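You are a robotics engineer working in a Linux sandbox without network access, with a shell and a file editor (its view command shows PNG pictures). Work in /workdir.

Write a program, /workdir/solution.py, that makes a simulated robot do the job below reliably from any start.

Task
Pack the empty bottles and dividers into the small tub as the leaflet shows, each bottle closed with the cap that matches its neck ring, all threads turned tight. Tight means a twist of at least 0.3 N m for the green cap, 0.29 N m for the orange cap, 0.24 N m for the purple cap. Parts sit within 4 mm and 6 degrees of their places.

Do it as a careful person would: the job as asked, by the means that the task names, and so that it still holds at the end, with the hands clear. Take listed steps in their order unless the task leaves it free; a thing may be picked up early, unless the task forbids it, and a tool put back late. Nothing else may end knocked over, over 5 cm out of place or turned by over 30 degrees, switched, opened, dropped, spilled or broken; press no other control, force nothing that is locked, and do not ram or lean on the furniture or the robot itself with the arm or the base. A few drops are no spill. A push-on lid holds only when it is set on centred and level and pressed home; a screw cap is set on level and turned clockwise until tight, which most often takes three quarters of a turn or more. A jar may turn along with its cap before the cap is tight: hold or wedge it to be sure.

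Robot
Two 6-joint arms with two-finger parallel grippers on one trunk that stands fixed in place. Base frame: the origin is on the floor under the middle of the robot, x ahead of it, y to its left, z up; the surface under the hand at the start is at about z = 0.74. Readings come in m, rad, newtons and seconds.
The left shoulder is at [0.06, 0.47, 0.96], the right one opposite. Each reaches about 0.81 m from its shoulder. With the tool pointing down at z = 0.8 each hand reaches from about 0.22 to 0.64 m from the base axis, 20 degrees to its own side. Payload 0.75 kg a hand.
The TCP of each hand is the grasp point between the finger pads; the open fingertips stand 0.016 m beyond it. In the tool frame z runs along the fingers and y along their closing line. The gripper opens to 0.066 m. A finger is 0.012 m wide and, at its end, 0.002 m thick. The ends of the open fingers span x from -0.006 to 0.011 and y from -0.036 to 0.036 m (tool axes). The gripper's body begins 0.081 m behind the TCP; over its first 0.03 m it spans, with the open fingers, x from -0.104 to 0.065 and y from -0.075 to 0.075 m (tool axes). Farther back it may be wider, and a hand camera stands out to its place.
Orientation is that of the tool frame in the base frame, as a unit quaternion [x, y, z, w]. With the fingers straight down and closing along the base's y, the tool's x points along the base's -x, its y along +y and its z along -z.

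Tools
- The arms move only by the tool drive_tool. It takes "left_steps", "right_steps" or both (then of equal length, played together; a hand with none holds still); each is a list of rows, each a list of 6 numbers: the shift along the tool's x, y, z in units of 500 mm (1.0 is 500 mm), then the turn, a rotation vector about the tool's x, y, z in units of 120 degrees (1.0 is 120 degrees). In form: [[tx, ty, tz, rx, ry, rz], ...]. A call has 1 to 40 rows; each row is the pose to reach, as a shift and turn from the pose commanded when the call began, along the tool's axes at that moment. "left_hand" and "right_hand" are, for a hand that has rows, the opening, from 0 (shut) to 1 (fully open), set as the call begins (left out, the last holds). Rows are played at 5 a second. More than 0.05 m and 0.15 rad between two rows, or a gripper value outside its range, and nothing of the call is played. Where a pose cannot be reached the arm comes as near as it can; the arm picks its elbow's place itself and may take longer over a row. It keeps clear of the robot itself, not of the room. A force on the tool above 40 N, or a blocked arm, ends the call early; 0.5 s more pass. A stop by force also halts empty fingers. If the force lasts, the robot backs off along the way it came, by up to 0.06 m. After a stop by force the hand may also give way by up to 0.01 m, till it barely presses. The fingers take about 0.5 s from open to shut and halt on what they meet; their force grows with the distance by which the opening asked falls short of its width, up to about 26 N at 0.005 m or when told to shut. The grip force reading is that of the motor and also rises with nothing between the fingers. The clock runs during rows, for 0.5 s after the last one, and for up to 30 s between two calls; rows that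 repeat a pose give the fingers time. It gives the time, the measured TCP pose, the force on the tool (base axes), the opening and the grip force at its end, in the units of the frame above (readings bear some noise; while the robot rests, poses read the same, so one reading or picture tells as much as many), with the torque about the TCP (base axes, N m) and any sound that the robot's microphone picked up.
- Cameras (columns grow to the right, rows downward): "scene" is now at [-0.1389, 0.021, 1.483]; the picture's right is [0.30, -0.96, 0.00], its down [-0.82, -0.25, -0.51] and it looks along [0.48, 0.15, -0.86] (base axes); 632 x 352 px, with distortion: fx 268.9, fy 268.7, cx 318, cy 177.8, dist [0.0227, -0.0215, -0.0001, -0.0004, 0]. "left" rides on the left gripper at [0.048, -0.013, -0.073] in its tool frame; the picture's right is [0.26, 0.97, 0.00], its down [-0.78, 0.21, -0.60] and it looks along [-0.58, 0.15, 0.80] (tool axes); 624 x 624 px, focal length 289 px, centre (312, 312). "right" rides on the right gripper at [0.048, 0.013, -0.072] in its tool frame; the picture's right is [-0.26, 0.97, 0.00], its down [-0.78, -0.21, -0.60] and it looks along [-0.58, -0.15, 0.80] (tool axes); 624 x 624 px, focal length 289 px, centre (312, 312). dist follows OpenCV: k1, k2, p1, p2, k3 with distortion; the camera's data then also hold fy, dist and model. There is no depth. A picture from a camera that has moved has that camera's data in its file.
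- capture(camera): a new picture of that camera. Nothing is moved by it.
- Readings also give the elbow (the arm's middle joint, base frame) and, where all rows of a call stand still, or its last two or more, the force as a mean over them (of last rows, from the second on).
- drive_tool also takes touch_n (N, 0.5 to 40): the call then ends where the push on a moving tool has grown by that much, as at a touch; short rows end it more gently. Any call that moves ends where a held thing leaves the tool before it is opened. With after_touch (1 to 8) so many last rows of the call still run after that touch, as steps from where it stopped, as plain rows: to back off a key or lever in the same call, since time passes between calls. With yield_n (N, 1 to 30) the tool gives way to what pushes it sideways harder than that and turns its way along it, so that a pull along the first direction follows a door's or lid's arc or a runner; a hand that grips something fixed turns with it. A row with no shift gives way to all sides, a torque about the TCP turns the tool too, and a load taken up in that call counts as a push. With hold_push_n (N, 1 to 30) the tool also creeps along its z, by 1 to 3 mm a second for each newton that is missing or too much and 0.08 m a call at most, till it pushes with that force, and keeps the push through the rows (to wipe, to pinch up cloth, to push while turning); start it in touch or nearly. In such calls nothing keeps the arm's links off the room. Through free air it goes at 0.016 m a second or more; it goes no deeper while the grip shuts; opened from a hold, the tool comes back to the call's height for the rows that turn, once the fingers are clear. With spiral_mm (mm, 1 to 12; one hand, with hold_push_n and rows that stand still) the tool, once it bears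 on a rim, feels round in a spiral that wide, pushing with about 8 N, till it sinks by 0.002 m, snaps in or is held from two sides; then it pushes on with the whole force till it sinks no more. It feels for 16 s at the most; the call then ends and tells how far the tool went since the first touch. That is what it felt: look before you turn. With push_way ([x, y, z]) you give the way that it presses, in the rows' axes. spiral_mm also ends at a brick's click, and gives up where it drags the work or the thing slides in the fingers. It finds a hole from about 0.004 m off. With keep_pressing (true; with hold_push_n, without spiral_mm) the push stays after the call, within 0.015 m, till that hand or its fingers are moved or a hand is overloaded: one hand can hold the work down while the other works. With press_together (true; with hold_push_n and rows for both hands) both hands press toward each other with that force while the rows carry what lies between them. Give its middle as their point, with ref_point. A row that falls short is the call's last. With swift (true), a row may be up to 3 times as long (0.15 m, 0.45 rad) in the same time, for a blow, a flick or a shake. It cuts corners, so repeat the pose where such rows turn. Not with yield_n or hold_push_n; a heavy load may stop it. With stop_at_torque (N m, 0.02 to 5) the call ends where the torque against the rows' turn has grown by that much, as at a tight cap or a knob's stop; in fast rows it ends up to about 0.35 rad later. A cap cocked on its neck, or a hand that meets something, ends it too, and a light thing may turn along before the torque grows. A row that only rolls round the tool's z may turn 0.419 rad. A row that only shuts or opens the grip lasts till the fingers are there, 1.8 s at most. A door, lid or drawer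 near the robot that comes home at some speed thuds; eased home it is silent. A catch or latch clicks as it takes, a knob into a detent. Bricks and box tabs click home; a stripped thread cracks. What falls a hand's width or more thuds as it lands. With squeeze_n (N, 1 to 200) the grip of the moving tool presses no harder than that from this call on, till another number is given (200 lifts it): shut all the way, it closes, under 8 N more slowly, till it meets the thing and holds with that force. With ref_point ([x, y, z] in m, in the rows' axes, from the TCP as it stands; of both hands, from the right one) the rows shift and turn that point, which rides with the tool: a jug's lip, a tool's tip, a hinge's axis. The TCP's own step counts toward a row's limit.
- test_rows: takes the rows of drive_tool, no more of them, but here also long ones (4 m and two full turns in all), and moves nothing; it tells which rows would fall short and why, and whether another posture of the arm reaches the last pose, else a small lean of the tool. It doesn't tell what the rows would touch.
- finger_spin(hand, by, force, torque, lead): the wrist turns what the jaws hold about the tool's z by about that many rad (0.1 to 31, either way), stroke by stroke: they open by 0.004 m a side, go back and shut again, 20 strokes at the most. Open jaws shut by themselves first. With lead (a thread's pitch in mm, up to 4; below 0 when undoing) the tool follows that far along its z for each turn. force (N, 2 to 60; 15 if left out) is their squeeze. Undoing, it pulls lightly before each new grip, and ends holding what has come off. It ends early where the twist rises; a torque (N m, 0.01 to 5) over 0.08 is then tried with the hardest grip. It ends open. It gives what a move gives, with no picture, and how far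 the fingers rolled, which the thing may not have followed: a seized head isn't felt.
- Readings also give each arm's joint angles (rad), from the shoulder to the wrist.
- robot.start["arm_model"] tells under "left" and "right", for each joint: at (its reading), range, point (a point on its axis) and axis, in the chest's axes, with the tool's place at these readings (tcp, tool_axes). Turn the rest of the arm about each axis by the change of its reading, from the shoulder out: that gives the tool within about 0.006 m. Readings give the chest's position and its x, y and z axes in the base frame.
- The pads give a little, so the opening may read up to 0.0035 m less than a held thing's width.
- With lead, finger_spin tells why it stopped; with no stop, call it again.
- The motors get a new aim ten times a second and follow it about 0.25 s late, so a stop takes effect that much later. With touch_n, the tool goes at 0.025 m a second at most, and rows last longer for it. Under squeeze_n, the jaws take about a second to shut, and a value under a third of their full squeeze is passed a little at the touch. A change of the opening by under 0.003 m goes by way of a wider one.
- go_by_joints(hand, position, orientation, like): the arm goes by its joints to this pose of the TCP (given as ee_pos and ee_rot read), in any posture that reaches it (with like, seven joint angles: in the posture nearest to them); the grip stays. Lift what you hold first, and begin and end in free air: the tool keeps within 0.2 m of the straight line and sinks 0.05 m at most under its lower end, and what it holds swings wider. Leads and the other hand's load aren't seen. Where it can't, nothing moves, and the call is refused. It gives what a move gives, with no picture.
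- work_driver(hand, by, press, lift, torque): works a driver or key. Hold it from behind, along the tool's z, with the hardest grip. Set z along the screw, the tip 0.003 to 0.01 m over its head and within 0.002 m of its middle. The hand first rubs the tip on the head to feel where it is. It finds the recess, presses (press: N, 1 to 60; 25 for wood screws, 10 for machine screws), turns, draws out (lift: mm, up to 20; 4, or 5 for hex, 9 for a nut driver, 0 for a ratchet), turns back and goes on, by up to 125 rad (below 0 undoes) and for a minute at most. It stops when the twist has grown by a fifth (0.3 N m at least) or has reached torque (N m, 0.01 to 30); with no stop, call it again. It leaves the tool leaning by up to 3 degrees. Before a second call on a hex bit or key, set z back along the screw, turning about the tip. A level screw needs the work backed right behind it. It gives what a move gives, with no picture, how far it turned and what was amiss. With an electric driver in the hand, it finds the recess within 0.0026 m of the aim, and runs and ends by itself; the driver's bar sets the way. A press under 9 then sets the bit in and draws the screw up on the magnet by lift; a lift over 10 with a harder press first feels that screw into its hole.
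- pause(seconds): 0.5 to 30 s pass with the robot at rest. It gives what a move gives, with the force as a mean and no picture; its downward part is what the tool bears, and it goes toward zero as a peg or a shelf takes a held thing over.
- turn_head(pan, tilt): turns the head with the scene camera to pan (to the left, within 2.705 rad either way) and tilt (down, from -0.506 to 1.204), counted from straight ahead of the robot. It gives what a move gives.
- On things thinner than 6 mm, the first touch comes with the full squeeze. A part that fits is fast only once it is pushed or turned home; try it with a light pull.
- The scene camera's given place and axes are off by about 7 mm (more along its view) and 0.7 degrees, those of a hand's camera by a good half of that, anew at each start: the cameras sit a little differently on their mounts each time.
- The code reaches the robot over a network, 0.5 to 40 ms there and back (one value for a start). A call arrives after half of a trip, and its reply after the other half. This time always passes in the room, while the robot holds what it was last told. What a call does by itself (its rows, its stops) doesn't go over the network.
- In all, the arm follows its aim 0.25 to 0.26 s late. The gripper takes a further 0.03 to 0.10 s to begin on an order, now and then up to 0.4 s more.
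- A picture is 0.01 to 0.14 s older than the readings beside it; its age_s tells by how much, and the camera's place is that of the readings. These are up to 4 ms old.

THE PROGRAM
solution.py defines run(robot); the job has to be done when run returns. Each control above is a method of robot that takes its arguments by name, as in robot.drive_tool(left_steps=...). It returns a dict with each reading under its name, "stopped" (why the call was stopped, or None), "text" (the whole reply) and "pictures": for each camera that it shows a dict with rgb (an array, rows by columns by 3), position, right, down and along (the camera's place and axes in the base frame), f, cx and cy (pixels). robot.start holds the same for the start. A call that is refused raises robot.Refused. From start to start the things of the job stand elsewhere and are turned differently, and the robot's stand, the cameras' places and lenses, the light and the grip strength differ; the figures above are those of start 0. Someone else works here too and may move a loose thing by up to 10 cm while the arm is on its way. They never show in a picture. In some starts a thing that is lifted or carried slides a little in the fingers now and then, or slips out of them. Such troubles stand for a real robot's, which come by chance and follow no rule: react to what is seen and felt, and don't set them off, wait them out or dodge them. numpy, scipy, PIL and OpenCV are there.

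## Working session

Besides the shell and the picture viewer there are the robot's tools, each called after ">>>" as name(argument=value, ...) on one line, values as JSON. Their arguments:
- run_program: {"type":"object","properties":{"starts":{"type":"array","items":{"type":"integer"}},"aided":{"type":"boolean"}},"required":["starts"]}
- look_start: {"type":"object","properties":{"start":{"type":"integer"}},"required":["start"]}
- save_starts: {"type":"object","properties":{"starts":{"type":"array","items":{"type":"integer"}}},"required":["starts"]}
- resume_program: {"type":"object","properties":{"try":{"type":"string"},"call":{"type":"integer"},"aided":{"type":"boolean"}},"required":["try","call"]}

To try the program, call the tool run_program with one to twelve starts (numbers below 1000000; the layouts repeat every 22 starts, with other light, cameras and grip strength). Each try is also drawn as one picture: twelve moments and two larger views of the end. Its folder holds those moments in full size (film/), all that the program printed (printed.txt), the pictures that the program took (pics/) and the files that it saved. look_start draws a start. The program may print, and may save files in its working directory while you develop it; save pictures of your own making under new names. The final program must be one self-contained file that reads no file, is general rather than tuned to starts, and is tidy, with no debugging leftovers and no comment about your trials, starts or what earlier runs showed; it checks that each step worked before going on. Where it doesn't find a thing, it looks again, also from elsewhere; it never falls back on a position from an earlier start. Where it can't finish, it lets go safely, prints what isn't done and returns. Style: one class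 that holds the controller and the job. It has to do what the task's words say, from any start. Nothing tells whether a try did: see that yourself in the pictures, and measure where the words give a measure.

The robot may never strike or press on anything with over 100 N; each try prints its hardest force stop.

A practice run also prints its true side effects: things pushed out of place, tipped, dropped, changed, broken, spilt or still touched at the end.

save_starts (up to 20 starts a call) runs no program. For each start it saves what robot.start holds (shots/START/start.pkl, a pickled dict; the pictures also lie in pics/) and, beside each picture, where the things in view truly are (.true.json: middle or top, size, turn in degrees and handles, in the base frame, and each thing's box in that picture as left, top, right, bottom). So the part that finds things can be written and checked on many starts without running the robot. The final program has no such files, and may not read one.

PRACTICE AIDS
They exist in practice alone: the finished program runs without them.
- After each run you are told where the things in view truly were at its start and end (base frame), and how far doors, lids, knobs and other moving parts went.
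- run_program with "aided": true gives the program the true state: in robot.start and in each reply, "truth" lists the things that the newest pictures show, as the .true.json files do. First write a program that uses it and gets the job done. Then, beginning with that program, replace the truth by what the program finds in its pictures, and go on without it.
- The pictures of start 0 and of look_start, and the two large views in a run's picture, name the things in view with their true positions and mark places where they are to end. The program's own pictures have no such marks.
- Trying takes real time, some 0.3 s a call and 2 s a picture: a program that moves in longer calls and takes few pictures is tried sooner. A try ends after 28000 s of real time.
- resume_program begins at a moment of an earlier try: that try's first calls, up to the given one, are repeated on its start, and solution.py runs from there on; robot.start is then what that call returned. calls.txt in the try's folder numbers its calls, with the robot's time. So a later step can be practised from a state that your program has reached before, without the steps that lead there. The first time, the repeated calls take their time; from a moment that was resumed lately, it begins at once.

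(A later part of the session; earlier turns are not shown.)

```bash
cd /workdir; cat src/n_seeing.py src/p_handling.py src/q_tub.py
```

```text
    # ---- Looking ----

    def choose_view(self, hand, point, distance, slant, toward=None, others=None):
        """Joint angles from which the hand's camera sees the point, or None.

        It should look down at this slant from the vertical and, if given, toward this heading.
        """
        lens = self.arm[hand].lens
        yaw, pitch, roll, far = grid(rad(np.arange(0, 360, 15)), rad(np.arange(0, 101, 10)), [0, np.pi], [1, 1.2, 1.45])
        poses = tool(yaw, pitch, roll)
        ray = poses[:, :3, :3] @ lens[:3, :3] @ [0, -0.25, 0.968]
        poses[:, :3, 3] = point - distance * far[:, None] * ray - poses[:, :3, :3] @ lens[:3, 3]
        cost = ((np.arccos(-ray[:, 2]) - slant) / 0.2) ** 2 + 6 * (far - 1)
        if toward is not None:
            cost += (np.sin(slant) * wrap(heading(ray) - toward) / 0.25) ** 2
        others = self.arm_solids(OTHER[hand]) if others is None else others
        sight = point - distance * far[:, None, None] * np.linspace(0.15, 1, 12)[:, None] * ray[:, None]
        cost += (np.maximum(0.04 - gap(sight, others).min(1), 0) / 0.015) ** 2
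        view = self.choose(hand, poses[:, None], cost, FULL_OPENING, self.solids() + others, margin=0.025, comfort=0.05)
        return view and view.joints[0]
    # ---- Picking up and setting down ----

    def plan_carry(self, hands, thing, grasps, grasp_cost, opening, rise, targets, target_cost, landing):
        """The best way to take the thing and set it on one of the targets, or None.

        Grasps (sorts x variants) are tool poses in the thing's frame; the variants of a sort hold it alike.
        The landing lists the shifts from the target that the thing passes on its way down.
        """
        solids, plans, landing = self.solids(thing), [], shift(*np.vstack([landing, np.zeros(3)]).T)
        for hand, (variants, cost) in itertools.product(hands, zip(grasps, grasp_cost)):
            poses = thing.pose @ variants
            paths = np.stack([poses @ shift(z=-0.06), poses @ shift(z=-0.025), poses, shift(z=rise) @ poses], 1)
            pick = self.choose(hand, paths, cost, opening, solids, margin=0.0, comfort=0.012)
            if pick is None or plans and pick.cost > min(plan.cost for plan in plans):
                continue
            put = self.choose(hand, landing @ (targets @ variants[0])[:, None], target_cost, opening, solids,
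                              margin=0.0, comfort=0.012, like=pick.joints[-1])
            if put is not None:
                plans.append(SimpleNamespace(hand=hand, grasp=variants[0], spin=variants[pick.index] @ invert(variants[0]),
                                             pick=pick, put=put, opening=opening, rise=rise, target=targets[put.index], cost=pick.cost + put.cost))
        return min(plans, key=lambda plan: plan.cost, default=None)

    def take(self, thing, plan, width):
        """Grips the thing as planned and lifts it; False where it has moved or the fingers miss it."""
        hand, before = plan.hand, thing.pose
        self.travel(hand, plan.pick.joints[0], plan.opening)
        if not self.look_at(thing, hand) or norm(untwist(invert(before) @ thing.pose) * [1, 1, 1, 0.1, 0.1, 0.1]) > 0.015:
            return False
        thing.pose = thing.pose @ plan.spin
        goal = thing.pose @ plan.grasp
        self.glide(hand, goal @ shift(z=-0.028))
        self.settle(hand, 0.0015)
        self.glide(hand, goal, step=0.012)
        self.settle(hand, 0.0015, tries=2)
        got = self.grip(hand, 0)
        self.note('take', thing.kind, thing.sort, 'width', got, 'miss', self.miss(hand) * 1000)  #dev
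        if not width[0] < got < width[1]:
            self.let_go(hand, plan.opening)
            return False
        self.note_held(hand, thing, plan.grasp)
        self.glide(hand, shift(z=plan.rise) @ self.pose(hand), step=0.015)
        return self.holds(hand)

    def note_held(self, hand, thing, grasp):
        """Notes the thing's pose in the tool; the pads have centred it and squared it up."""
        error = untwist(invert(self.pose(hand)) @ thing.pose @ grasp) * [1, 0, 1, 0, 1, 0]
        self.set_held(hand, thing, twist(error) @ invert(grasp))
        thing.place, self.arm[hand].held_width = 'hand', self.width(hand)

    def set_held(self, hand, thing, pose):
        arm = self.arm[hand]
        arm.held, arm.hold, arm.load = thing, pose, placed_balls(thing, pose)

    def holds(self, hand):
        """Whether the fingers still have their thing between them."""
        arm = self.arm[hand]
        if self.width(hand) < 0.6 * arm.held_width - 0.0002:
            self.note('lost', arm.held.kind, self.width(hand), arm.held_width)  #dev
            arm.held.place, arm.held, arm.load = 'lost', None, None
        return arm.held is not None

    def let_go(self, hand, opening, place='table'):
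        """Opens the fingers and draws them back."""
        arm = self.arm[hand]
        if arm.held:
            arm.held.pose, arm.held.place = self.pose(hand) @ arm.hold, place
        arm.held = arm.load = None
        self.grip(hand, opening)
        pose = self.pose(hand)
        self.glide(hand, shift(z=0.02) @ pose @ shift(z=-0.045))

    def bring_over(self, plan):
        """Carries the held thing to where its landing begins."""
        self.travel(plan.hand, plan.put.joints[0])
        return self.holds(plan.hand)

    def lower(self, hand, goal, heights, focus=(0, 0, 0), limit=0.0045):
        """Comes down on the goal by way of these heights over it; returns the height at which it is held up, or None."""
        for height in heights:
            self.glide(hand, shift(z=height) @ goal, step=0.008)
            miss = self.miss(hand, shift(z=height) @ goal, focus)
            self.note('lower', height, miss * 1000)  #dev
            if miss[2] < -limit:
                return height - miss[2]
        return None

    # ---- Making room ----

    @staticmethod
    def body_grasps():
        along, pitch, roll = grid([-0.04, -0.005], rad([-45, -30, -15, 0, 15, 30, 45]), [0, np.pi])
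        grasps = shift(along) @ tool(0, pitch, roll) @ shift(z=-0.003)
        return grasps[:, None], (pitch / 0.5) ** 2 + 15 * abs(along) + 2 * (roll > 0)

    @staticmethod
    def neck_grasps():
        pitch = rad([20, 30, 40])
        return (shift(0.086) @ tool(np.pi, pitch))[:, None], (pitch - rad(30)) ** 2 * 20

    @staticmethod
    def cap_grasps(pitches):
        pitch, yaw = np.meshgrid(rad(pitches), rad(np.arange(0, 360, 15)), indexing='ij')
        return shift(z=0.004) @ tool(yaw, pitch) @ shift(-0.002 * np.sin(pitch), 0, -0.009), (rad(pitches) / 0.6) ** 2

    def owner(self, thing):
        """The hand on the thing's side of the rack."""
        return 'left' if thing.pose[1, 3] > self.rack.pose[1, 3] else 'right'

    def free_spots(self, thing, hand, keep_out, taker):
        """Free places within the hand's reach from which the taker can go on with the thing, and their cost."""
        bottle, side = thing.kind == 'bottle', SIDE[hand]
        x, y, yaw = grid(np.arange(self.edge + 0.03, self.back - 0.03, 0.02), side * np.arange(-0.2, 0.54, 0.015),
                         np.pi + rad([-40, -20, 0, 20, 40]) if bottle else rad([0, 90, 180, 270]))
        poses, balls = flat(x, y, yaw, TABLE + (BOTTLE_RADIUS if bottle else CAP_HEIGHT / 2)), balls_of(thing)
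        points = carry(poses, balls[:, :3])
        room = (gap(points, self.solids(thing)[1:] + keep_out) - balls[:, 3]).min(1)
        free = (room > 0.018) & (points[..., 0].min(1) > self.edge + 0.022) & (abs(points[..., 1]).max(1) < 0.52)
        poses, room, yaw = poses[free], room[free], yaw[free]
        cost = 60 * np.maximum(0.035 - room, 0) + 3 * abs(yaw - np.pi) * bottle
        if taker == hand:
            cost += 25 * abs(side * poses[:, 1, 3] - (0.5 if hand == self.capper else 0.3))
            cost += 10 * abs(poses[:, 0, 3] - self.edge - 0.06) * (not bottle)
        grasp = self.neck_grasps()[0][1, 0] if bottle else self.cap_grasps([0])[0][0, 0] @ turn(2, 0.4 * side)
        paths = above(poses @ grasp, 0, 0.1)
        joints, strain = self.strain(taker, paths)
        cost, joints = cost + strain.min(0), joints[strain.argmin(0), np.arange(len(paths))]
        best = np.argsort(cost)[:500]
        if bottle:
            cost[best] += 800 * np.maximum(0.01 - self.clearance(taker, joints[best, 0], 0.046, self.solids(thing)[1:]), 0)
        return poses[best], cost[best]

    def put_aside(self, thing, hand, keep_out=(), taker=None):
        """Lays a bottle or cap on a free spot, a bottle with its neck toward the robot."""
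        for _ in range(4):
            if thing.place == 'lost':
                self.find_again(thing)
            bottle, (targets, cost) = thing.kind == 'bottle', self.free_spots(thing, hand, list(keep_out), taker or hand)
            grasps = self.body_grasps() if bottle else self.cap_grasps([0, 20, 35, 50])
            plan = self.plan_carry([hand], thing, *grasps, 0.066 if bottle else 0.05, 0.09, targets, cost, [0.07 * Z])
            if plan is None:
                raise RuntimeError('the %s %s cannot be moved' % (thing.sort, thing.kind))
            self.note('aside', thing.kind, thing.sort, place_of(thing.pose), place_of(plan.target), plan.cost)  #dev
            self.park(OTHER[hand])
            if self.take(thing, plan, (0.045, 0.06) if bottle else (0.026, 0.034)) and self.bring_over(plan):
                self.glide(hand, shift(z=0.0005) @ plan.target @ invert(self.arm[hand].hold), step=0.012)
                self.let_go(hand, plan.opening)
                thing.pose = plan.target
                if self.look_at(thing, hand):
                    return
        raise RuntimeError('the %s %s could not be moved' % (thing.sort, thing.kind))
    # ---- Bringing the tub into reach ----

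    def station_cost(self, places, capper, standing):
        """How badly the tub serves at these places, with its +y side toward the holding arm.

        The capping arm has to come straight down on that row, the other one to reach it from the side.
        """
        poses, holder = flat(*places.T), OTHER[capper]
        row = carry(poses, np.array([[x, CELL[1], 0] for x in (-CELL[0], CELL[0])]))[..., :2]
        near, far = (norm(row - SHOULDER[hand][:2], axis=-1).max(1) for hand in (capper, holder))
        askew = wrap(heading(SHOULDER[holder][:2] - row.mean(1)) - places[:, 2] - np.pi / 2)
        rack = gap(poses[:, :3, 3] + (TABLE + 0.012) * Z, solids_of(self.rack))
        cost = ((np.maximum(near - 0.51, 0) / 0.01) ** 2 + (np.maximum(far - 0.69, 0) / 0.015) ** 2 + (askew / 0.12) ** 2
                + (np.maximum(0.15 - rack, 0) / 0.008) ** 2 + (np.maximum(self.edge + 0.13 - places[:, 0], 0) / 0.015) ** 2)
        for divider in self.all('divider', place='rack') if standing else []:
            cost += (np.maximum(0.03 - tub_room(places, placed_balls(divider, divider.pose)), 0) / 0.003) ** 2
        return cost

    def best_station(self, capper, standing=False):
        side = SIDE[capper]
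        places = np.stack(grid(np.arange(0.3, 0.55, 0.005), side * np.arange(0.05, 0.35, 0.005),
                               np.pi / 2 + side * rad(np.arange(40, 90, 3))), -1)
        cost = self.station_cost(places, capper, standing)
        return places[cost.argmin()], cost.min()

    def choose_sides(self):
        """The arm that has the more room beside the rack screws the caps on."""
        cost = {hand: self.best_station(hand)[1] + 30 * SIDE[hand] * self.rack.pose[1, 3] for hand in SIDE}
        self.capper = min(cost, key=cost.get)
        self.holder, self.station = OTHER[self.capper], self.best_station(self.capper)[0]

    def tub_way(self, goal):
        """Places (x, y, yaw) along which the tub can slide to the goal, around the rack and loose things."""
        start, step, turns = place_of(self.tub.pose), 0.015, 18
        axes = [start[0] + step * np.arange(-28, 20), start[1] + step * np.arange(-38, 39), start[2] + np.arange(turns) * np.pi / turns]
        axes[0] = axes[0][(axes[0] > min(self.edge + 0.07, start[0] - step)) & (axes[0] < max(0.7, start[0] + step))]
        axes[1] = axes[1][abs(axes[1]) < max(0.34, abs(start[1]) + step)]
        places = np.stack(np.meshgrid(*axes, indexing='ij'), -1)
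        fixed = [placed_balls(thing, thing.pose) for thing in [self.rack] + self.all('divider', place='rack')]
        fixed.append([[self.back + 1, start[1], 0, 1]])
        loose = [placed_balls(thing, thing.pose) for thing in self.all('bottle', place='table') + self.all('cap', place='table')]
        toll = 1 + (np.maximum(0.03 - tub_room(places, np.vstack(fixed)), 0) / 0.005) ** 2
        if loose:
            toll += 4 * np.clip(1 - tub_room(places, np.vstack(loose)) / 0.02, 0, 1)
        toll += 20 * np.maximum(places[..., 0] - 0.55, 0)
        index = np.arange(toll.size).reshape(toll.shape)
        tails, heads, lengths = [], [], []
        for move in list(itertools.product((-1, 0, 1), repeat=3))[:13]:
            inner = tuple(slice(max(d, 0), n + min(d, 0)) for d, n in zip(move[:2], toll.shape))
            tails.append(index[inner].ravel())
            heads.append(np.roll(index, move, (0, 1, 2))[inner].ravel())
            lengths.append(norm(move) * (toll.flat[tails[-1]] + toll.flat[heads[-1]]))
        graph = sparse.csr_matrix((np.concatenate(lengths), (np.concatenate(tails), np.concatenate(heads))), (toll.size,) * 2)
        first, last = (index.flat[(norm(places[..., :2] - end[:2], axis=-1) + abs(wrap(places[..., 2] - end[2], np.pi))).argmin()]
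                       for end in (start, goal))
        previous, nodes = csgraph.dijkstra(graph, False, last, return_predecessors=True)[1], [first]
        while nodes[-1] != last:
            nodes.append(previous[nodes[-1]])
        way = np.vstack([start, places.reshape(-1, 3)[nodes[1:-1]], goal])
        way[:, 2] = np.unwrap(way[:, 2], period=np.pi)
        for _ in range(3):
            way[1:-1] = (way[:-2] + 2 * way[1:-1] + way[2:]) / 4
        return way

    def wall_grasps(self):
        """Tool poses in the tub's frame that pinch a wall at its rim, and their cost."""
        grasps, cost = [], []
        for quarter in range(4):
            depth = WALL[1 - quarter % 2]
            along, pitch, roll = grid([-0.04, 0.04] if quarter % 2 else [-0.066, 0, 0.066],
                                      rad([-50, -35, -20, 0, 20, 35, 50]), [0, np.pi])
            grasps.append(turn(2, quarter * np.pi / 2) @ shift(along, depth, RIM - 0.009) @ tool(0, pitch, roll) @ shift(z=-0.007))
            cost.append((pitch / 0.5) ** 2 + 400 * (along ** 2 + depth ** 2))
        return np.vstack(grasps), np.concatenate(cost)

    def drag_tub(self, way):
        """Pinches the wall where that takes the tub farthest along the way, and slides it there."""
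        grasps, cost = self.wall_grasps()
        poses = flat(*way.T, TABLE) @ grasps[:, None]
        paths = np.concatenate([poses[:, :1] @ shift(z=-0.06), poses], 1)
        cargo = [thing for thing in self.things if thing.place == 'tub']
        solids, drag = self.solids(self.tub, *cargo), None
        balls = hand_balls(0.024)
        inside = (gap(carry(poses[:, 0], balls[:, :3]), [s for thing in cargo for s in solids_of(thing)]) - balls[:, 3]).min(1)
        for count in range(len(way), 1, -1):
            options = [self.choose(hand, paths[:, :count + 1], np.where(inside > 0.002, cost, np.inf), 0.024, solids) for hand in SIDE]
            drag = min(filter(None, options), key=lambda option: option.cost, default=None)
            if drag:
                break
        if drag is None:
            raise RuntimeError('the tub is out of reach')
        hand, before = drag.hand, self.tub.pose
        self.note('drag', hand, count, len(way), way[0], way[count - 1], drag.cost)  #dev
        self.park(OTHER[hand])
        self.travel(hand, drag.joints[0], 0.024)
        if not self.look_at(self.tub, hand) or norm((self.tub.pose - before)[:3] @ [0.1, 0, 0, 1]) > 0.012:
            return
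        goal = self.tub.pose @ grasps[drag.index]
        self.glide(hand, goal @ shift(z=-0.028))
        self.settle(hand, 0.002)
        self.glide(hand, goal, step=0.012)
        if self.grip(hand, 0) < 0.012:
            self.note('pinch', self.width(hand), self.miss(hand) * 1000)  #dev
            hold = invert(self.pose(hand)) @ self.tub.pose
            joints = np.vstack([np.linspace(a, b, 3)[1:] for a, b in zip(drag.joints[1:], drag.joints[2:])])
            self.follow(hand, joints)
            self.settle(hand, 0.003, tries=2)
            self.set_tub(flat(*place_of(self.pose(hand) @ hold), TABLE))
        self.let_go(hand, 0.024)
        self.look_at(self.tub, hand)

    def clear_way(self, way):
        """Lays aside what lies in the tub's way or at its station; tells whether anything did."""
        keep_out = [block(flat(*place, TABLE), [*TUB_HALF, 0.2]) for place in way]
        keep_out.append(block(shift(*self.station[:2], TABLE), [0, 0, 0.2], 0.125))
        moved = False
        for thing in sorted(self.all('bottle', place='table') + self.all('cap', place='table'),
                            key=lambda thing: (thing.kind != 'bottle', -abs(thing.pose[1, 3]))):
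            balls = placed_balls(thing, thing.pose)
            if (gap(balls[:, :3], keep_out[2:]) - balls[:, 3]).min() < 0.008:
                self.put_aside(thing, self.owner(thing), keep_out)
                moved = True
        return moved

    def bring_tub(self, standing=False):
        """Slides the tub to where both arms can work on it."""
        goal, least = self.best_station(self.capper, standing)
        for _ in range(10):
            place = place_of(self.tub.pose)
            if self.station_cost(np.array([place, place + [0, 0, np.pi]]), self.capper, standing).min() < least + 3:
                return
            way = self.tub_way(goal)
            if not self.clear_way(way):
                self.drag_tub(way)
        raise RuntimeError('the tub could not be brought into reach')
```

```bash
cd /workdir; cat src/r_dividers.py src/s_bottles.py src/t_caps.py src/z_dev.py; cat t/x3.py t/x7.py t/x6.py; cat plan_test.py t/p3.py tr.py
```

```text
    # ---- Dividers ----

    @staticmethod
    def divider_grasps(sort):
        """Pinches of the top edge; a short divider's middle is left free for the long one that it crosses."""
        along, pitch, roll = grid([0] if sort == 'long' else [-0.024, 0.024], rad(np.arange(-50, 51, 10)), [0, np.pi])
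        grasps = shift(along, 0, DIVIDER_HEIGHT / 2 - 0.016) @ tool(0, pitch, roll) @ shift(z=-0.012)
        return grasps[:, None], (pitch / 0.6) ** 2

    def divider_targets(self, slot):
        """Both ways round in the slot: 0 is the long one, -1 and 1 are the short ones."""
        return self.tub.pose @ flat(slot * RIB, 0, abs(slot) * np.pi / 2 + np.array([0, np.pi]), FLOOR + DIVIDER_HEIGHT / 2)

    def plan_divider(self, divider, slot):
        return self.plan_carry(SIDE, divider, *self.divider_grasps(divider.sort), 0.022, 0.115,
                               self.divider_targets(slot), 0, [0.125 * Z, 0.06 * Z])
    # ---- Bottles ----

    def cell(self, colour, row):
        """Where a bottle stands in the tub's frame."""
        return shift((COLUMNS.index(colour) - 1) * CELL[0], row * CELL[1], FLOOR + BOTTLE_HALF)

    def row_of(self, hand):
        """The row of cells on the hand's side."""
        return 1 if (SHOULDER[hand] - self.tub.pose[:3, 3]) @ self.tub.pose[:3, 1] > 0 else -1

    def plan_bottle(self, bottle, hand):
        row = self.row_of(self.holder) * (1 if hand == self.holder else -1)
        targets = self.tub.pose @ self.cell(bottle.sort, row) @ turn(2, rad(np.arange(0, 360, 10))) @ UPRIGHT
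        landing = [0.075 * row * self.tub.pose[:3, 1] + 0.125 * Z, 0.11 * Z, 0.05 * Z]
        return self.plan_carry([hand], bottle, *self.neck_grasps(), 0.046, 0.13, targets, 0, landing)
    # ---- Caps ----

    def mouth(self, bottle):
        return (bottle.pose @ [BOTTLE_HALF, 0, 0, 1])[:3]

    def plan_hold(self, bottle):
        """A level grip of the bottle's neck, under the cap's place, from the holding arm's side."""
        inward = heading(-self.row_of(self.holder) * self.tub.pose[:3, 1])
        yaw, pitch, roll = grid(rad(np.arange(-25, 26, 5)), rad([86, 90, 94]), [np.pi])
        poses = shift(*self.mouth(bottle) - 0.027 * Z) @ tool(inward + yaw, pitch, roll) @ shift(z=-0.007)
        paths = np.stack([poses @ shift(z=-0.055), poses @ shift(z=-0.03), poses], 1)
        cost = (yaw / 0.3) ** 2 + ((pitch - np.pi / 2) / 0.1) ** 2
        return self.choose(self.holder, paths, cost, 0.046, self.solids(bottle), margin=0.0, comfort=0.012)

    def roll(self, hand, angle, sink=0.0, step=0.3, **options):
        """Turns the tool about its own axis (clockwise, seen from above) and follows a thread down."""
        arm, count = self.arm[hand], int(abs(angle) / step) + 1
        part = np.arange(1, count + 1) / count
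        done = self.play(hand, arm.command @ turn(2, angle * part) @ shift(z=sink * part), **options)
        arm.aim = self.joints(hand)
        return done

    def plan_cap(self, cap, bottle):
        """The capping hand comes straight down, its wrist wound back for a long clockwise stroke."""
        hand, (grasps, cost) = self.capper, self.cap_grasps([0])
        targets = shift(*self.mouth(bottle)) @ turn(2, rad(np.arange(0, 360, 15)))
        wound = -SIDE[hand] * inverse(hand, targets @ grasps[0, 0])[0][0, :, 5]
        return self.plan_carry([hand], cap, grasps, cost, 0.046, 0.09, targets, 4 * abs(wound + 2.5), [0.06 * Z])

    def take_cap(self, bottle):
        """Picks up a cap for the bottle; the holding arm passes on one that lies out of reach."""
        cap = min(self.all('cap', sort=bottle.sort, place='table'),
                  key=lambda cap: norm(cap.pose[:3, 3] - SHOULDER[self.capper]))
        plan = self.plan_cap(cap, bottle)
        if plan is None or plan.pick.cost > 9:
            self.put_aside(cap, self.owner(cap), taker=self.capper)
            plan = self.plan_cap(cap, bottle)
            self.park(self.holder)
        return plan if plan and self.take(cap, plan, (0.026, 0.034)) else None

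    def hold_neck(self, bottle):
        hand, hold = self.holder, self.plan_hold(bottle)
        self.travel(hand, hold.joints[0], 0.046)
        self.glide(hand, hold.path[1])
        self.settle(hand, 0.0015)
        self.glide(hand, hold.path[2], step=0.012)
        self.note('hold', self.grip(hand, 0), self.miss(hand) * 1000, hold.cost, hold.room)  #dev
        return 0.018 < self.width(hand) < 0.036

    def torque(self):
        """The twist that the capping hand exerts, less its wrist's friction."""
        return self.state[self.capper + '_ft_torque'][2] - 0.05

    def screw(self, bottle, cap):
        """Turns the cap, which sits on the neck, stroke by stroke until it is snug."""
        hand, turned = self.capper, 0.0
        for stroke in range(4):
            start = -SIDE[hand] * self.joints(hand)[5]
            done = self.roll(hand, 2.7 - start, 0.002, stop_at_torque=0.14)
            turned += -SIDE[hand] * self.joints(hand)[5] - start
            self.note('stroke', np.degrees(turned), done, self.pose(hand)[:3, 3], self.torque())  #dev
            if not done:
                return turned
            self.regrip(bottle)
        return turned

    def regrip(self, bottle):
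        hand = self.capper
        self.grip(hand, 0.04)
        pose = self.pose(hand)
        self.glide(hand, flat(*place_of(pose), self.mouth(bottle)[2] + 0.0125) @ turn(1, np.pi) @ turn(2, np.pi))
        self.roll(hand, -2.5 + SIDE[hand] * self.joints(hand)[5], step=0.4)
        self.note('regrip', self.grip(hand, 0), self.pose(hand)[:3, 3])  #dev

    def tighten(self, wanted):
        hand, best = self.capper, 0.0
        for _ in range(20):
            self.roll(hand, rad(3.5), step=0.03)
            first = self.torque()
            self.play(hand, [self.arm[hand].command] * 2)
            best = max(best, (first + self.torque()) / 2)
            self.note('tighten', first, self.torque(), self.state[self.holder + '_ft_torque'][2], np.degrees(untwist(invert(self.read_pose(hand)) @ self.arm[hand].command)[5]))  #dev
            if best > wanted:
                break
        return best
import pickle, time, os, traceback
np.set_printoptions(precision=4,suppress=True,linewidth=220)
OFF={0:{'left':[0.1,-0.9,1.1,0.4,-1.4,-0.5],'right':[0.4,-0.1,0,-1,-0.1,3.4]},9:{'left':[0.5,0.2,-0.2,-1.3,0.2,-2.3],'right':[-0.4,0.6,-0.8,0.2,1.2,2.]}}
COL={'lime':'green','peach':'orange','cherry':'purple'}
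def from_truth(t):
    w=t['name'].split(); c=t['centre']; yaw=rad(t['yaw']); kind=w[-1]
    if kind=='tub': return kind,'small',flat(c[0],c[1],yaw,c[2]-0.045)
    if kind=='bottle': return kind,COL[w[1]],flat(c[0],c[1],yaw-np.pi/2,c[2]+(0.001 if t['tilt']>80 else 0))@turn(1,rad(t['tilt']-90))
    return kind,w[0],flat(c[0],c[1],yaw,c[2]+(0.0005 if kind=='cap' else 0))
class Dev(Packer):
    calls=0; quiet=False
    def __init__(self,robot):
        if not robot.start.get('pictures') or 'left' not in robot.start['pictures']:
            robot.start['pictures']=pickle.load(open('/workdir/shots/0/start.pkl','rb'))['pictures']
        super().__init__(robot)
    def note(self,*a):
        with open('out.txt','a') as f: print(f"[{self.calls} t={self.state.get('clock')}]",*[np.round(x,4) if isinstance(x,float) else x for x in a],file=f)
    def trace(self,hand,tag=''):
        s=self.state; extra=[l for l in s['text'].split('\n') if not l.startswith(('left_','right_','chest','head','clock')) and 'joints allow' not in l and not l.startswith(('stops so far','stopped in'))]
        if s['stopped'] or extra: self.note('!!',hand,s['stopped'],*extra)
        with open('trace.txt','a') as f: print(self.calls,s['clock'],hand[0],tag,self.pose(hand)[:3,3],(self.miss(hand)*1000).round(1),'F',s[hand+'_force'],'T',s[hand+'_ft_torque'],'w',self.width(hand),file=f)
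    def truths(self,thing):
        T=[t for t in self.state.get('truth') or [] if from_truth(t)[:2]==(thing.kind,thing.sort)]
        p=(self.pose(h)@self.arm[h].hold if (h:=next((h for h in SIDE if self.arm[h].held is thing),None)) else thing.pose)[:3,3]
        return min(T,key=lambda t:norm(from_truth(t)[2][:3,3]-p),default=None)
    def tell(self,thing,tag=''):
        t=self.truths(thing)
        if t is None: return self.note('truth',tag,thing.kind,'unseen')
        tub=from_truth(self.truths(self.tub))[2]; loc=(invert(tub)@np.r_[t['centre'],1])[:3]*1000
        self.note('truth',tag,t['name'],t['centre'],'yaw',t['yaw'],'tilt',t['tilt'],'in tub',loc.round(1),'tub',place_of(tub)*[1,1,57.296])
    def truth_world(self,truth):
        self.things=[SimpleNamespace(kind=k,sort=s,pose=p,place='rack' if k=='divider' else 'table') for k,s,p in map(from_truth,truth)]
        self.tub=self.all('tub')[0]; D=self.all('divider')
        self.rack=SimpleNamespace(kind='rack',sort='wooden',place='table',pose=flat(*np.mean([d.pose[:2,3] for d in D],0),heading(D[0].pose[:3,0]),TABLE)); self.things.append(self.rack)
    def checkpoint(self,name):
        d={k:v for k,v in self.__dict__.items() if k not in('robot','state')}
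        pickle.dump(d,open(f'cp_{name}.pkl','wb')); self.note('checkpoint',name,'call',self.calls)
    def restore(self,path):
        st=self.state; self.__dict__.update(pickle.load(open(path,'rb'))); self.state=st
        P=pickle.load(open('/workdir/shots/0/start.pkl','rb'))
        for h in SIDE:
            T=shift(*P[h+'_ee_pos']); T[:3,:3]=Rotation.from_quat(P[h+'_ee_rot']).as_matrix(); self.arm[h].lens=invert(T)@camera_pose(P['pictures'][h])
class Truthful(Dev):
    def look_at(self,thing,hand):
        p=from_truth(self.truths(thing))[2]
        if thing.kind=='cap': p=shift(*p[:3,3]-thing.pose[:3,3])@thing.pose
        if thing.kind=='tub' and p[:3,0]@thing.pose[:3,0]<0: p=p@turn(2,np.pi)
        if thing.kind=='tub': self.set_tub(p)
        else: thing.pose=p
        return True
    def find_again(self,thing): self.look_at(thing,None); thing.place='table'
class Counting:
    def __init__(s,robot,owner): s.r=robot; s.o=owner; s.Refused=robot.Refused; s.start=robot.start
    def __getattr__(s,k):
        f=getattr(s.r,k)
        def g(**a):
            r=f(**a); s.o.calls+=1; return r
        return g
def dev_run(robot,cls,main):
    b=cls(robot); b.robot=Counting(robot,b)
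    try: main(b)
    except Exception: b.note(traceback.format_exc())
    b.note('cpu',time.process_time())
def which_start():
    return int(os.getcwd().rstrip('/').split('start')[-1].split('_')[0])
def aided_begin(b):
    s=which_start()
    for h in SIDE:
        b.arm[h].offset=rad(np.array(OFF[s][h])); b.forget_command(h); b.jump(h,b.joints(h)-[0,0.08,0,0,0,0])
    b.truth_world(b.state['truth']); b.edge={0:.245,9:.24}[s]; b.back=b.edge+0.48
def shot(b,cam,tag=''):
    r=b.robot.capture(camera=cam); p=r['pictures'][cam]
    if r.get('truth'): b.state=dict(b.state,truth=r['truth'])
    b.shots=getattr(b,'shots',0)+1
    pickle.dump(dict(cam=cam,tag=tag,pic=p,state={k:v for k,v in b.state.items() if k!='pictures'},hold={h:b.arm[h].hold if b.arm[h].held else None for h in SIDE}),open(f'shot{b.shots:03d}.pkl','wb'))
    b.note('shot',b.shots,cam,tag)
def true_hold(b,h):
    a=b.arm[h]; want=b.pose(h)@a.hold; t=b.truths(a.held); return t,(np.array(t['centre'])-want[:3,3])*1000
def local(b,T): return invert(b.tub.pose)@T
def watch(b,plan,point,toward=None):
    o=OTHER[plan.hand]
    others=b.arm_solids(plan.hand,plan.put.joints[0])+b.arm_solids(plan.hand,plan.put.joints[-2])
    q=b.choose_view(o,point,0.26,rad(50),toward,others); b.note('view',q)
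    if q is not None: b.travel(o,q,0.066)
def main(b):
    s=which_start(); b.restore(f'/workdir/runs/016_start{s}/cp_tub.pkl')
    for d,slot in zip(sorted(b.all('divider'),key=lambda d:-d.pose[0,3]),(0,1,-1)):
        plan=b.plan_divider(d,slot); h=plan.hand; L=local(b,plan.target); b.park(OTHER[h])
        b.take(d,plan,(0.001,0.006)); b.bring_over(plan); watch(b,plan,plan.target[:3,3]+0.04*Z)
        b.look_at(b.tub,h); goal=b.tub.pose@L@invert(b.arm[h].hold); focus=(b.arm[h].hold@[0,0,-0.048,1])[:3]
        b.glide(h,shift(z=0.104)@goal); e=b.settle(h,0.0008,focus,6); b.tell(d); shot(b,h,'divider hover'); shot(b,OTHER[h],'divider hover')
        for z in (0.076,0.055,0.03,0.001):
            r=b.lower(h,goal,[z],focus); b.tell(d)
            if z==0.076: b.settle(h,0.0008,focus,3)
            if z==0.055: shot(b,OTHER[h],'divider in')
        b.let_go(h,0.016,'tub'); b.tell(d); d.pose=b.tub.pose@L; shot(b,h,'divider done')
    b.checkpoint('dividers')
    offs=iter([(0,0),(0,0),(4,0),(0,4),(-6,0),(0,-6)])
    for c in COLUMNS:
        for t in sorted(b.all('bottle',sort=c),key=lambda t:b.owner(t)!=b.holder):
            h=b.owner(t); b.park(OTHER[h]); plan=b.plan_bottle(t,h)
            if plan is None: b.put_aside(t,h,[]); plan=b.plan_bottle(t,h)
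            L=local(b,plan.target)
            b.take(t,plan,(0.017,0.027)); b.tell(t); shot(b,h,'bottle lifted'); b.bring_over(plan); watch(b,plan,plan.target[:3,3])
            b.look_at(b.tub,h); off=np.r_[next(offs),0]/1000; goal=shift(*b.tub.pose[:3,:3]@off)@b.tub.pose@L@invert(b.arm[h].hold); focus=(b.arm[h].hold@[-0.094,0,0,1])[:3]
            b.glide(h,shift(z=0.11)@goal); e=b.settle(h,0.0015,focus,3); b.note('=== bottle',h,off,local(b,plan.target)[:3,3],true_hold(b,h)[1]); b.tell(t); shot(b,h,'bottle hover'); shot(b,OTHER[h],'bottle hover')
            for z in (0.08,0.05,0.001):
                r=b.lower(h,goal,[z],focus); b.tell(t)
            b.let_go(h,0.046,'tub'); b.tell(t); t.pose=b.tub.pose@L
    for h in SIDE: shot(b,h,'bottles done')
    b.checkpoint('bottles')
def run(robot): dev_run(robot,Truthful,main)
def main(b):
    s=which_start(); b.restore(f'/workdir/runs/017_start{s}/cp_bottles.pkl'); h,o=b.capper,b.holder
    b.look_at(b.tub,h)
    for t in b.all('bottle'): b.look_at(t,h)
    b.all('cap',sort='purple',place='table').sort(key=lambda t:0)
    for c in COLUMNS:
        bot=min(b.all('bottle',sort=c),key=lambda t:norm(t.pose[:3,3]-SHOULDER[o]))
        if c=='purple':
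            cap=max(b.all('cap',sort=c),key=lambda t:-t.pose[1,3]); cap.place='held back'
        plan=b.take_cap(bot); cap=b.arm[h].held
        b.hold_neck(bot); b.bring_over(plan); b.look_at(bot,h); shot(b,h,'cap high'); shot(b,o,'cap high')
        t,e=true_hold(b,h); b.set_held(h,cap,invert(b.pose(h))@shift(*e/1000)@b.pose(h)@b.arm[h].hold); b.note('hold err',e)
        goal=shift(*b.mouth(bot)-plan.target[:3,3])@plan.target@invert(b.arm[h].hold)
        b.glide(h,shift(z=0.014)@goal); b.note(b.settle(h,0.0008)); b.tell(cap); b.tell(bot)
        b.glide(h,shift(z=-0.003)@goal,step=0.006,rest=(1,)); b.note(b.miss(h,goal)*1000); b.tell(cap)
        b.screw(bot,cap); b.tell(cap); b.tell(bot); b.note(b.tighten(TIGHT[c]*1.25)); b.tell(cap); b.tell(bot)
        b.let_go(h,0.042,'tub'); shot(b,o,'tight'); b.grip(o,0.046); b.glide(o,b.pose(o)@shift(z=-0.055)); b.tell(cap); b.tell(bot)
    b.checkpoint('three')
def run(robot): dev_run(robot,Truthful,main)
def rep(b,tag):
    h=b.capper; t=b.truths(b.tub); T=from_truth(t)[2]; B=[x for x in b.state['truth'] if 'bottle' in x['name']]
    b.note(tag,'q6',round(np.degrees(b.joints(h)[5])),'tcp',b.pose(h)[:3,3],'Tz',b.state[h+'_ft_torque'][2],'tub',t['centre'],t['yaw'],t['tilt'],[((invert(T)@np.r_[x['centre'],1])[:2]*1000).round().tolist()+[x['tilt']] for x in B])
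def main(b):
    s=which_start(); b.restore(f'/workdir/runs/017_start{s}/cp_bottles.pkl'); h,o=b.capper,b.holder
    b.look_at(b.tub,h); b.park(o)
    for t in b.all('bottle'): b.look_at(t,h)
    for sign in (1,-1):
        b.look_at(b.tub,h)
        P=b.tub.pose@shift(z=0.176)@tool(np.array([1,-1])*np.pi/2-sign*0.0)
        Q=inverse(h,P)[0][0]; k=np.argmin(Q[:,5]*sign*-SIDE[h]); b.note(np.degrees(Q[:,5]))
        b.travel(h,inverse(h,shift(z=0.06)@P[k])[0][0],0.05); b.glide(h,P[k]); rep(b,'down')
        for i in range(5):
            ok=b.roll(h,sign*rad(45),step=0.1); rep(b,'turn')
            if not ok: break
        shot(b,'scene'); b.roll(h,-sign*rad(20)); b.glide(h,shift(z=0.07)@b.pose(h)); rep(b,'up')
    for d in ([0.05,0.0,0],[0,-0.05,0]):
        b.look_at(b.tub,h)
        for t in b.all('bottle'): b.look_at(t,h)
        bot=min(b.all('bottle',sort='orange'),key=lambda t:-t.pose[:3,3]@d)
        P=shift(*b.mouth(bot)+0.002*Z)@tool(heading(np.array(d))+np.array([1,-1])*np.pi/2); Q=inverse(h,P)[0][0]; k=np.argmin(abs(Q[:,5]))
        b.travel(h,inverse(h,shift(z=0.05)@P[k])[0][0],0.044); b.glide(h,P[k]); b.note(b.grip(h,0)); rep(b,'pin')
        for i in (0.5,1): b.glide(h,shift(*np.array(d)*i)@P[k],step=0.008); rep(b,'drag')
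        b.grip(h,0.044); b.glide(h,shift(z=0.06)@b.pose(h)); rep(b,'up')
def run(robot): dev_run(robot,Truthful,main)
import sys; from lib import *
from tr import truth
import lay
class Refused(Exception): pass
class Fake:
    """kinematic stand-in: rows are reached exactly"""
    Refused=Refused
    def __init__(s,start):
        r=pickle.load(open(f'/workdir/shots/{start}/start.pkl','rb')); s.start={k:v for k,v in r.items() if k!='pictures'}; s.start['text']=''; s.st=dict(s.start); s.cmd={}
        s.q={h:np.delete(r[h+'_joint angles'],2) for h in SIDE}; s.cmd={h:forward(h,s.q[h]) for h in SIDE}; s.owner=None
    def put(s,h):
        a=s.owner.arm[h]; q=a.aim if np.abs(a.aim-s.q[h]).max()<9 else s.q[h]; T=forward(h,q); s.q[h]=q
        s.st=dict(s.st); s.st[h+'_joint angles']=list(np.insert(q,2,0)); s.st[h+'_ee_pos']=list(T[:3,3]); s.st[h+'_ee_rot']=list(Rotation.from_matrix(T[:3,:3]).as_quat()); return s.st
    def go_by_joints(s,hand,**k): s.st['clock']+=2; return s.put(hand)
    def drive_tool(s,**k):
        h='left' if 'left_steps' in k else 'right'; s.st['clock']+=0.5+0.2*len(k[h+'_steps'])
        if h+'_hand' in k: s.st[h+'_gripper_width']=max(k[h+'_hand']*0.066,s.owner.expect if k[h+'_hand']==0 else 0)
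        return s.put(h)
class Offline(Dev):
    expect=0.002
    def look_at(self,thing,hand): return True
    def trace(self,*a): pass
    def tell(self,*a): pass
    def checkpoint(self,*a): pass
    def note(self,*a):
        if a[0] not in('lower','take','pinch'): self.log.append(' '.join(str(np.round(x,3) if isinstance(x,(float,np.ndarray)) else x) for x in a))
    def take(self,thing,plan,width):
        self.expect=np.mean(width); r=super().take(thing,plan,width); self.expect=0.002; return r
EDGE={0:.245,3:.27,4:.25,6:.25,8:.255,12:.24,14:.31,15:.21,17:.255,18:.305,19:.235,21:.22}
def make(s,cls=None):
    f=Fake(s); b=(cls or Offline)(f); f.owner=b; b.robot=Counting(f,b); b.log=[]; b.truth_world(truth(s))
    b.edge=EDGE.get(s,b.all('divider',sort='long')[0].pose[0,3]-0.14); b.back=b.edge+0.48
    return b
def picture(b,tag):
    im=np.full((395,624,3),255,np.uint8); px=lay.px
    cv2.line(im,px((b.edge,1)),px((b.edge,-1)),(0,0,0)); cv2.line(im,px((b.back,1)),px((b.back,-1)),(0,0,0))
    for t in b.things:
        col={'green':(0,160,0),'orange':(0,120,255),'purple':(160,0,160)}.get(t.sort,(255,0,0))
        if t.kind=='tub': cv2.polylines(im,[np.array([px(p) for p in carry(t.pose,np.array([[1,1,0],[1,-1,0],[-1,-1,0],[-1,1,0]])*[*TUB_HALF,0])])],True,(0,0,0))
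        else:
            for x,y,z,r in placed_balls(t,t.pose): cv2.circle(im,px((x,y)),int(r*416),col)
    cv2.putText(im,tag,(5,20),0,0.6,(0,0,0)); return im[60:360]
if __name__=='__main__':
    I=[]
    for s in eval(sys.argv[1]):
        b=make(s); t00=time.time(); err=''
        try: exec(sys.argv[2])
        except RuntimeError as e: err=str(e)
        print(s,b.capper,b.station,'calls',b.calls,'t',round(b.state['clock']),'cpu',round(time.time()-t00),err)
        if len(sys.argv)>3: print('   '+'\n   '.join(b.log))
        I.append(picture(b,f'{s} {err}'))
    while len(I)%3: I.append(I[0]*0)
    cv2.imwrite('v/a.png',np.vstack([np.hstack(I[i:i+3]) for i in range(0,len(I),3)]))
b.choose_sides(); b.bring_tub(True)
out=''
for d,slot in zip(sorted(b.all('divider'),key=lambda d:-d.pose[0,3]),(0,1,-1)):
    d.pose=b.divider_targets(slot)[0]; d.place='tub'
for c in COLUMNS:
    for t in b.all('bottle',sort=c):
        h=b.owner(t); p=b.plan_bottle(t,h); out+=f' | {c[0]}{h[0]}'
        if p is None:
            out+=' turn'; b.put_aside(t,h,[]); p=b.plan_bottle(t,h)
        if p is None: out+=' NONE'; t.place='hand'; continue
        out+=f' {p.pick.cost:.1f} {p.put.cost:.1f}'
        t.pose=p.target; t.place='tub'
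print(out)
import json
def truth(s):
    th={}
    for c in ['scene','left','right']:
        for t in json.load(open(f'/workdir/shots/{s}/pics/000_{c}.true.json'))['things']:
            th[(t['name'],tuple(t['centre']))]=t
    return list(th.values())
```

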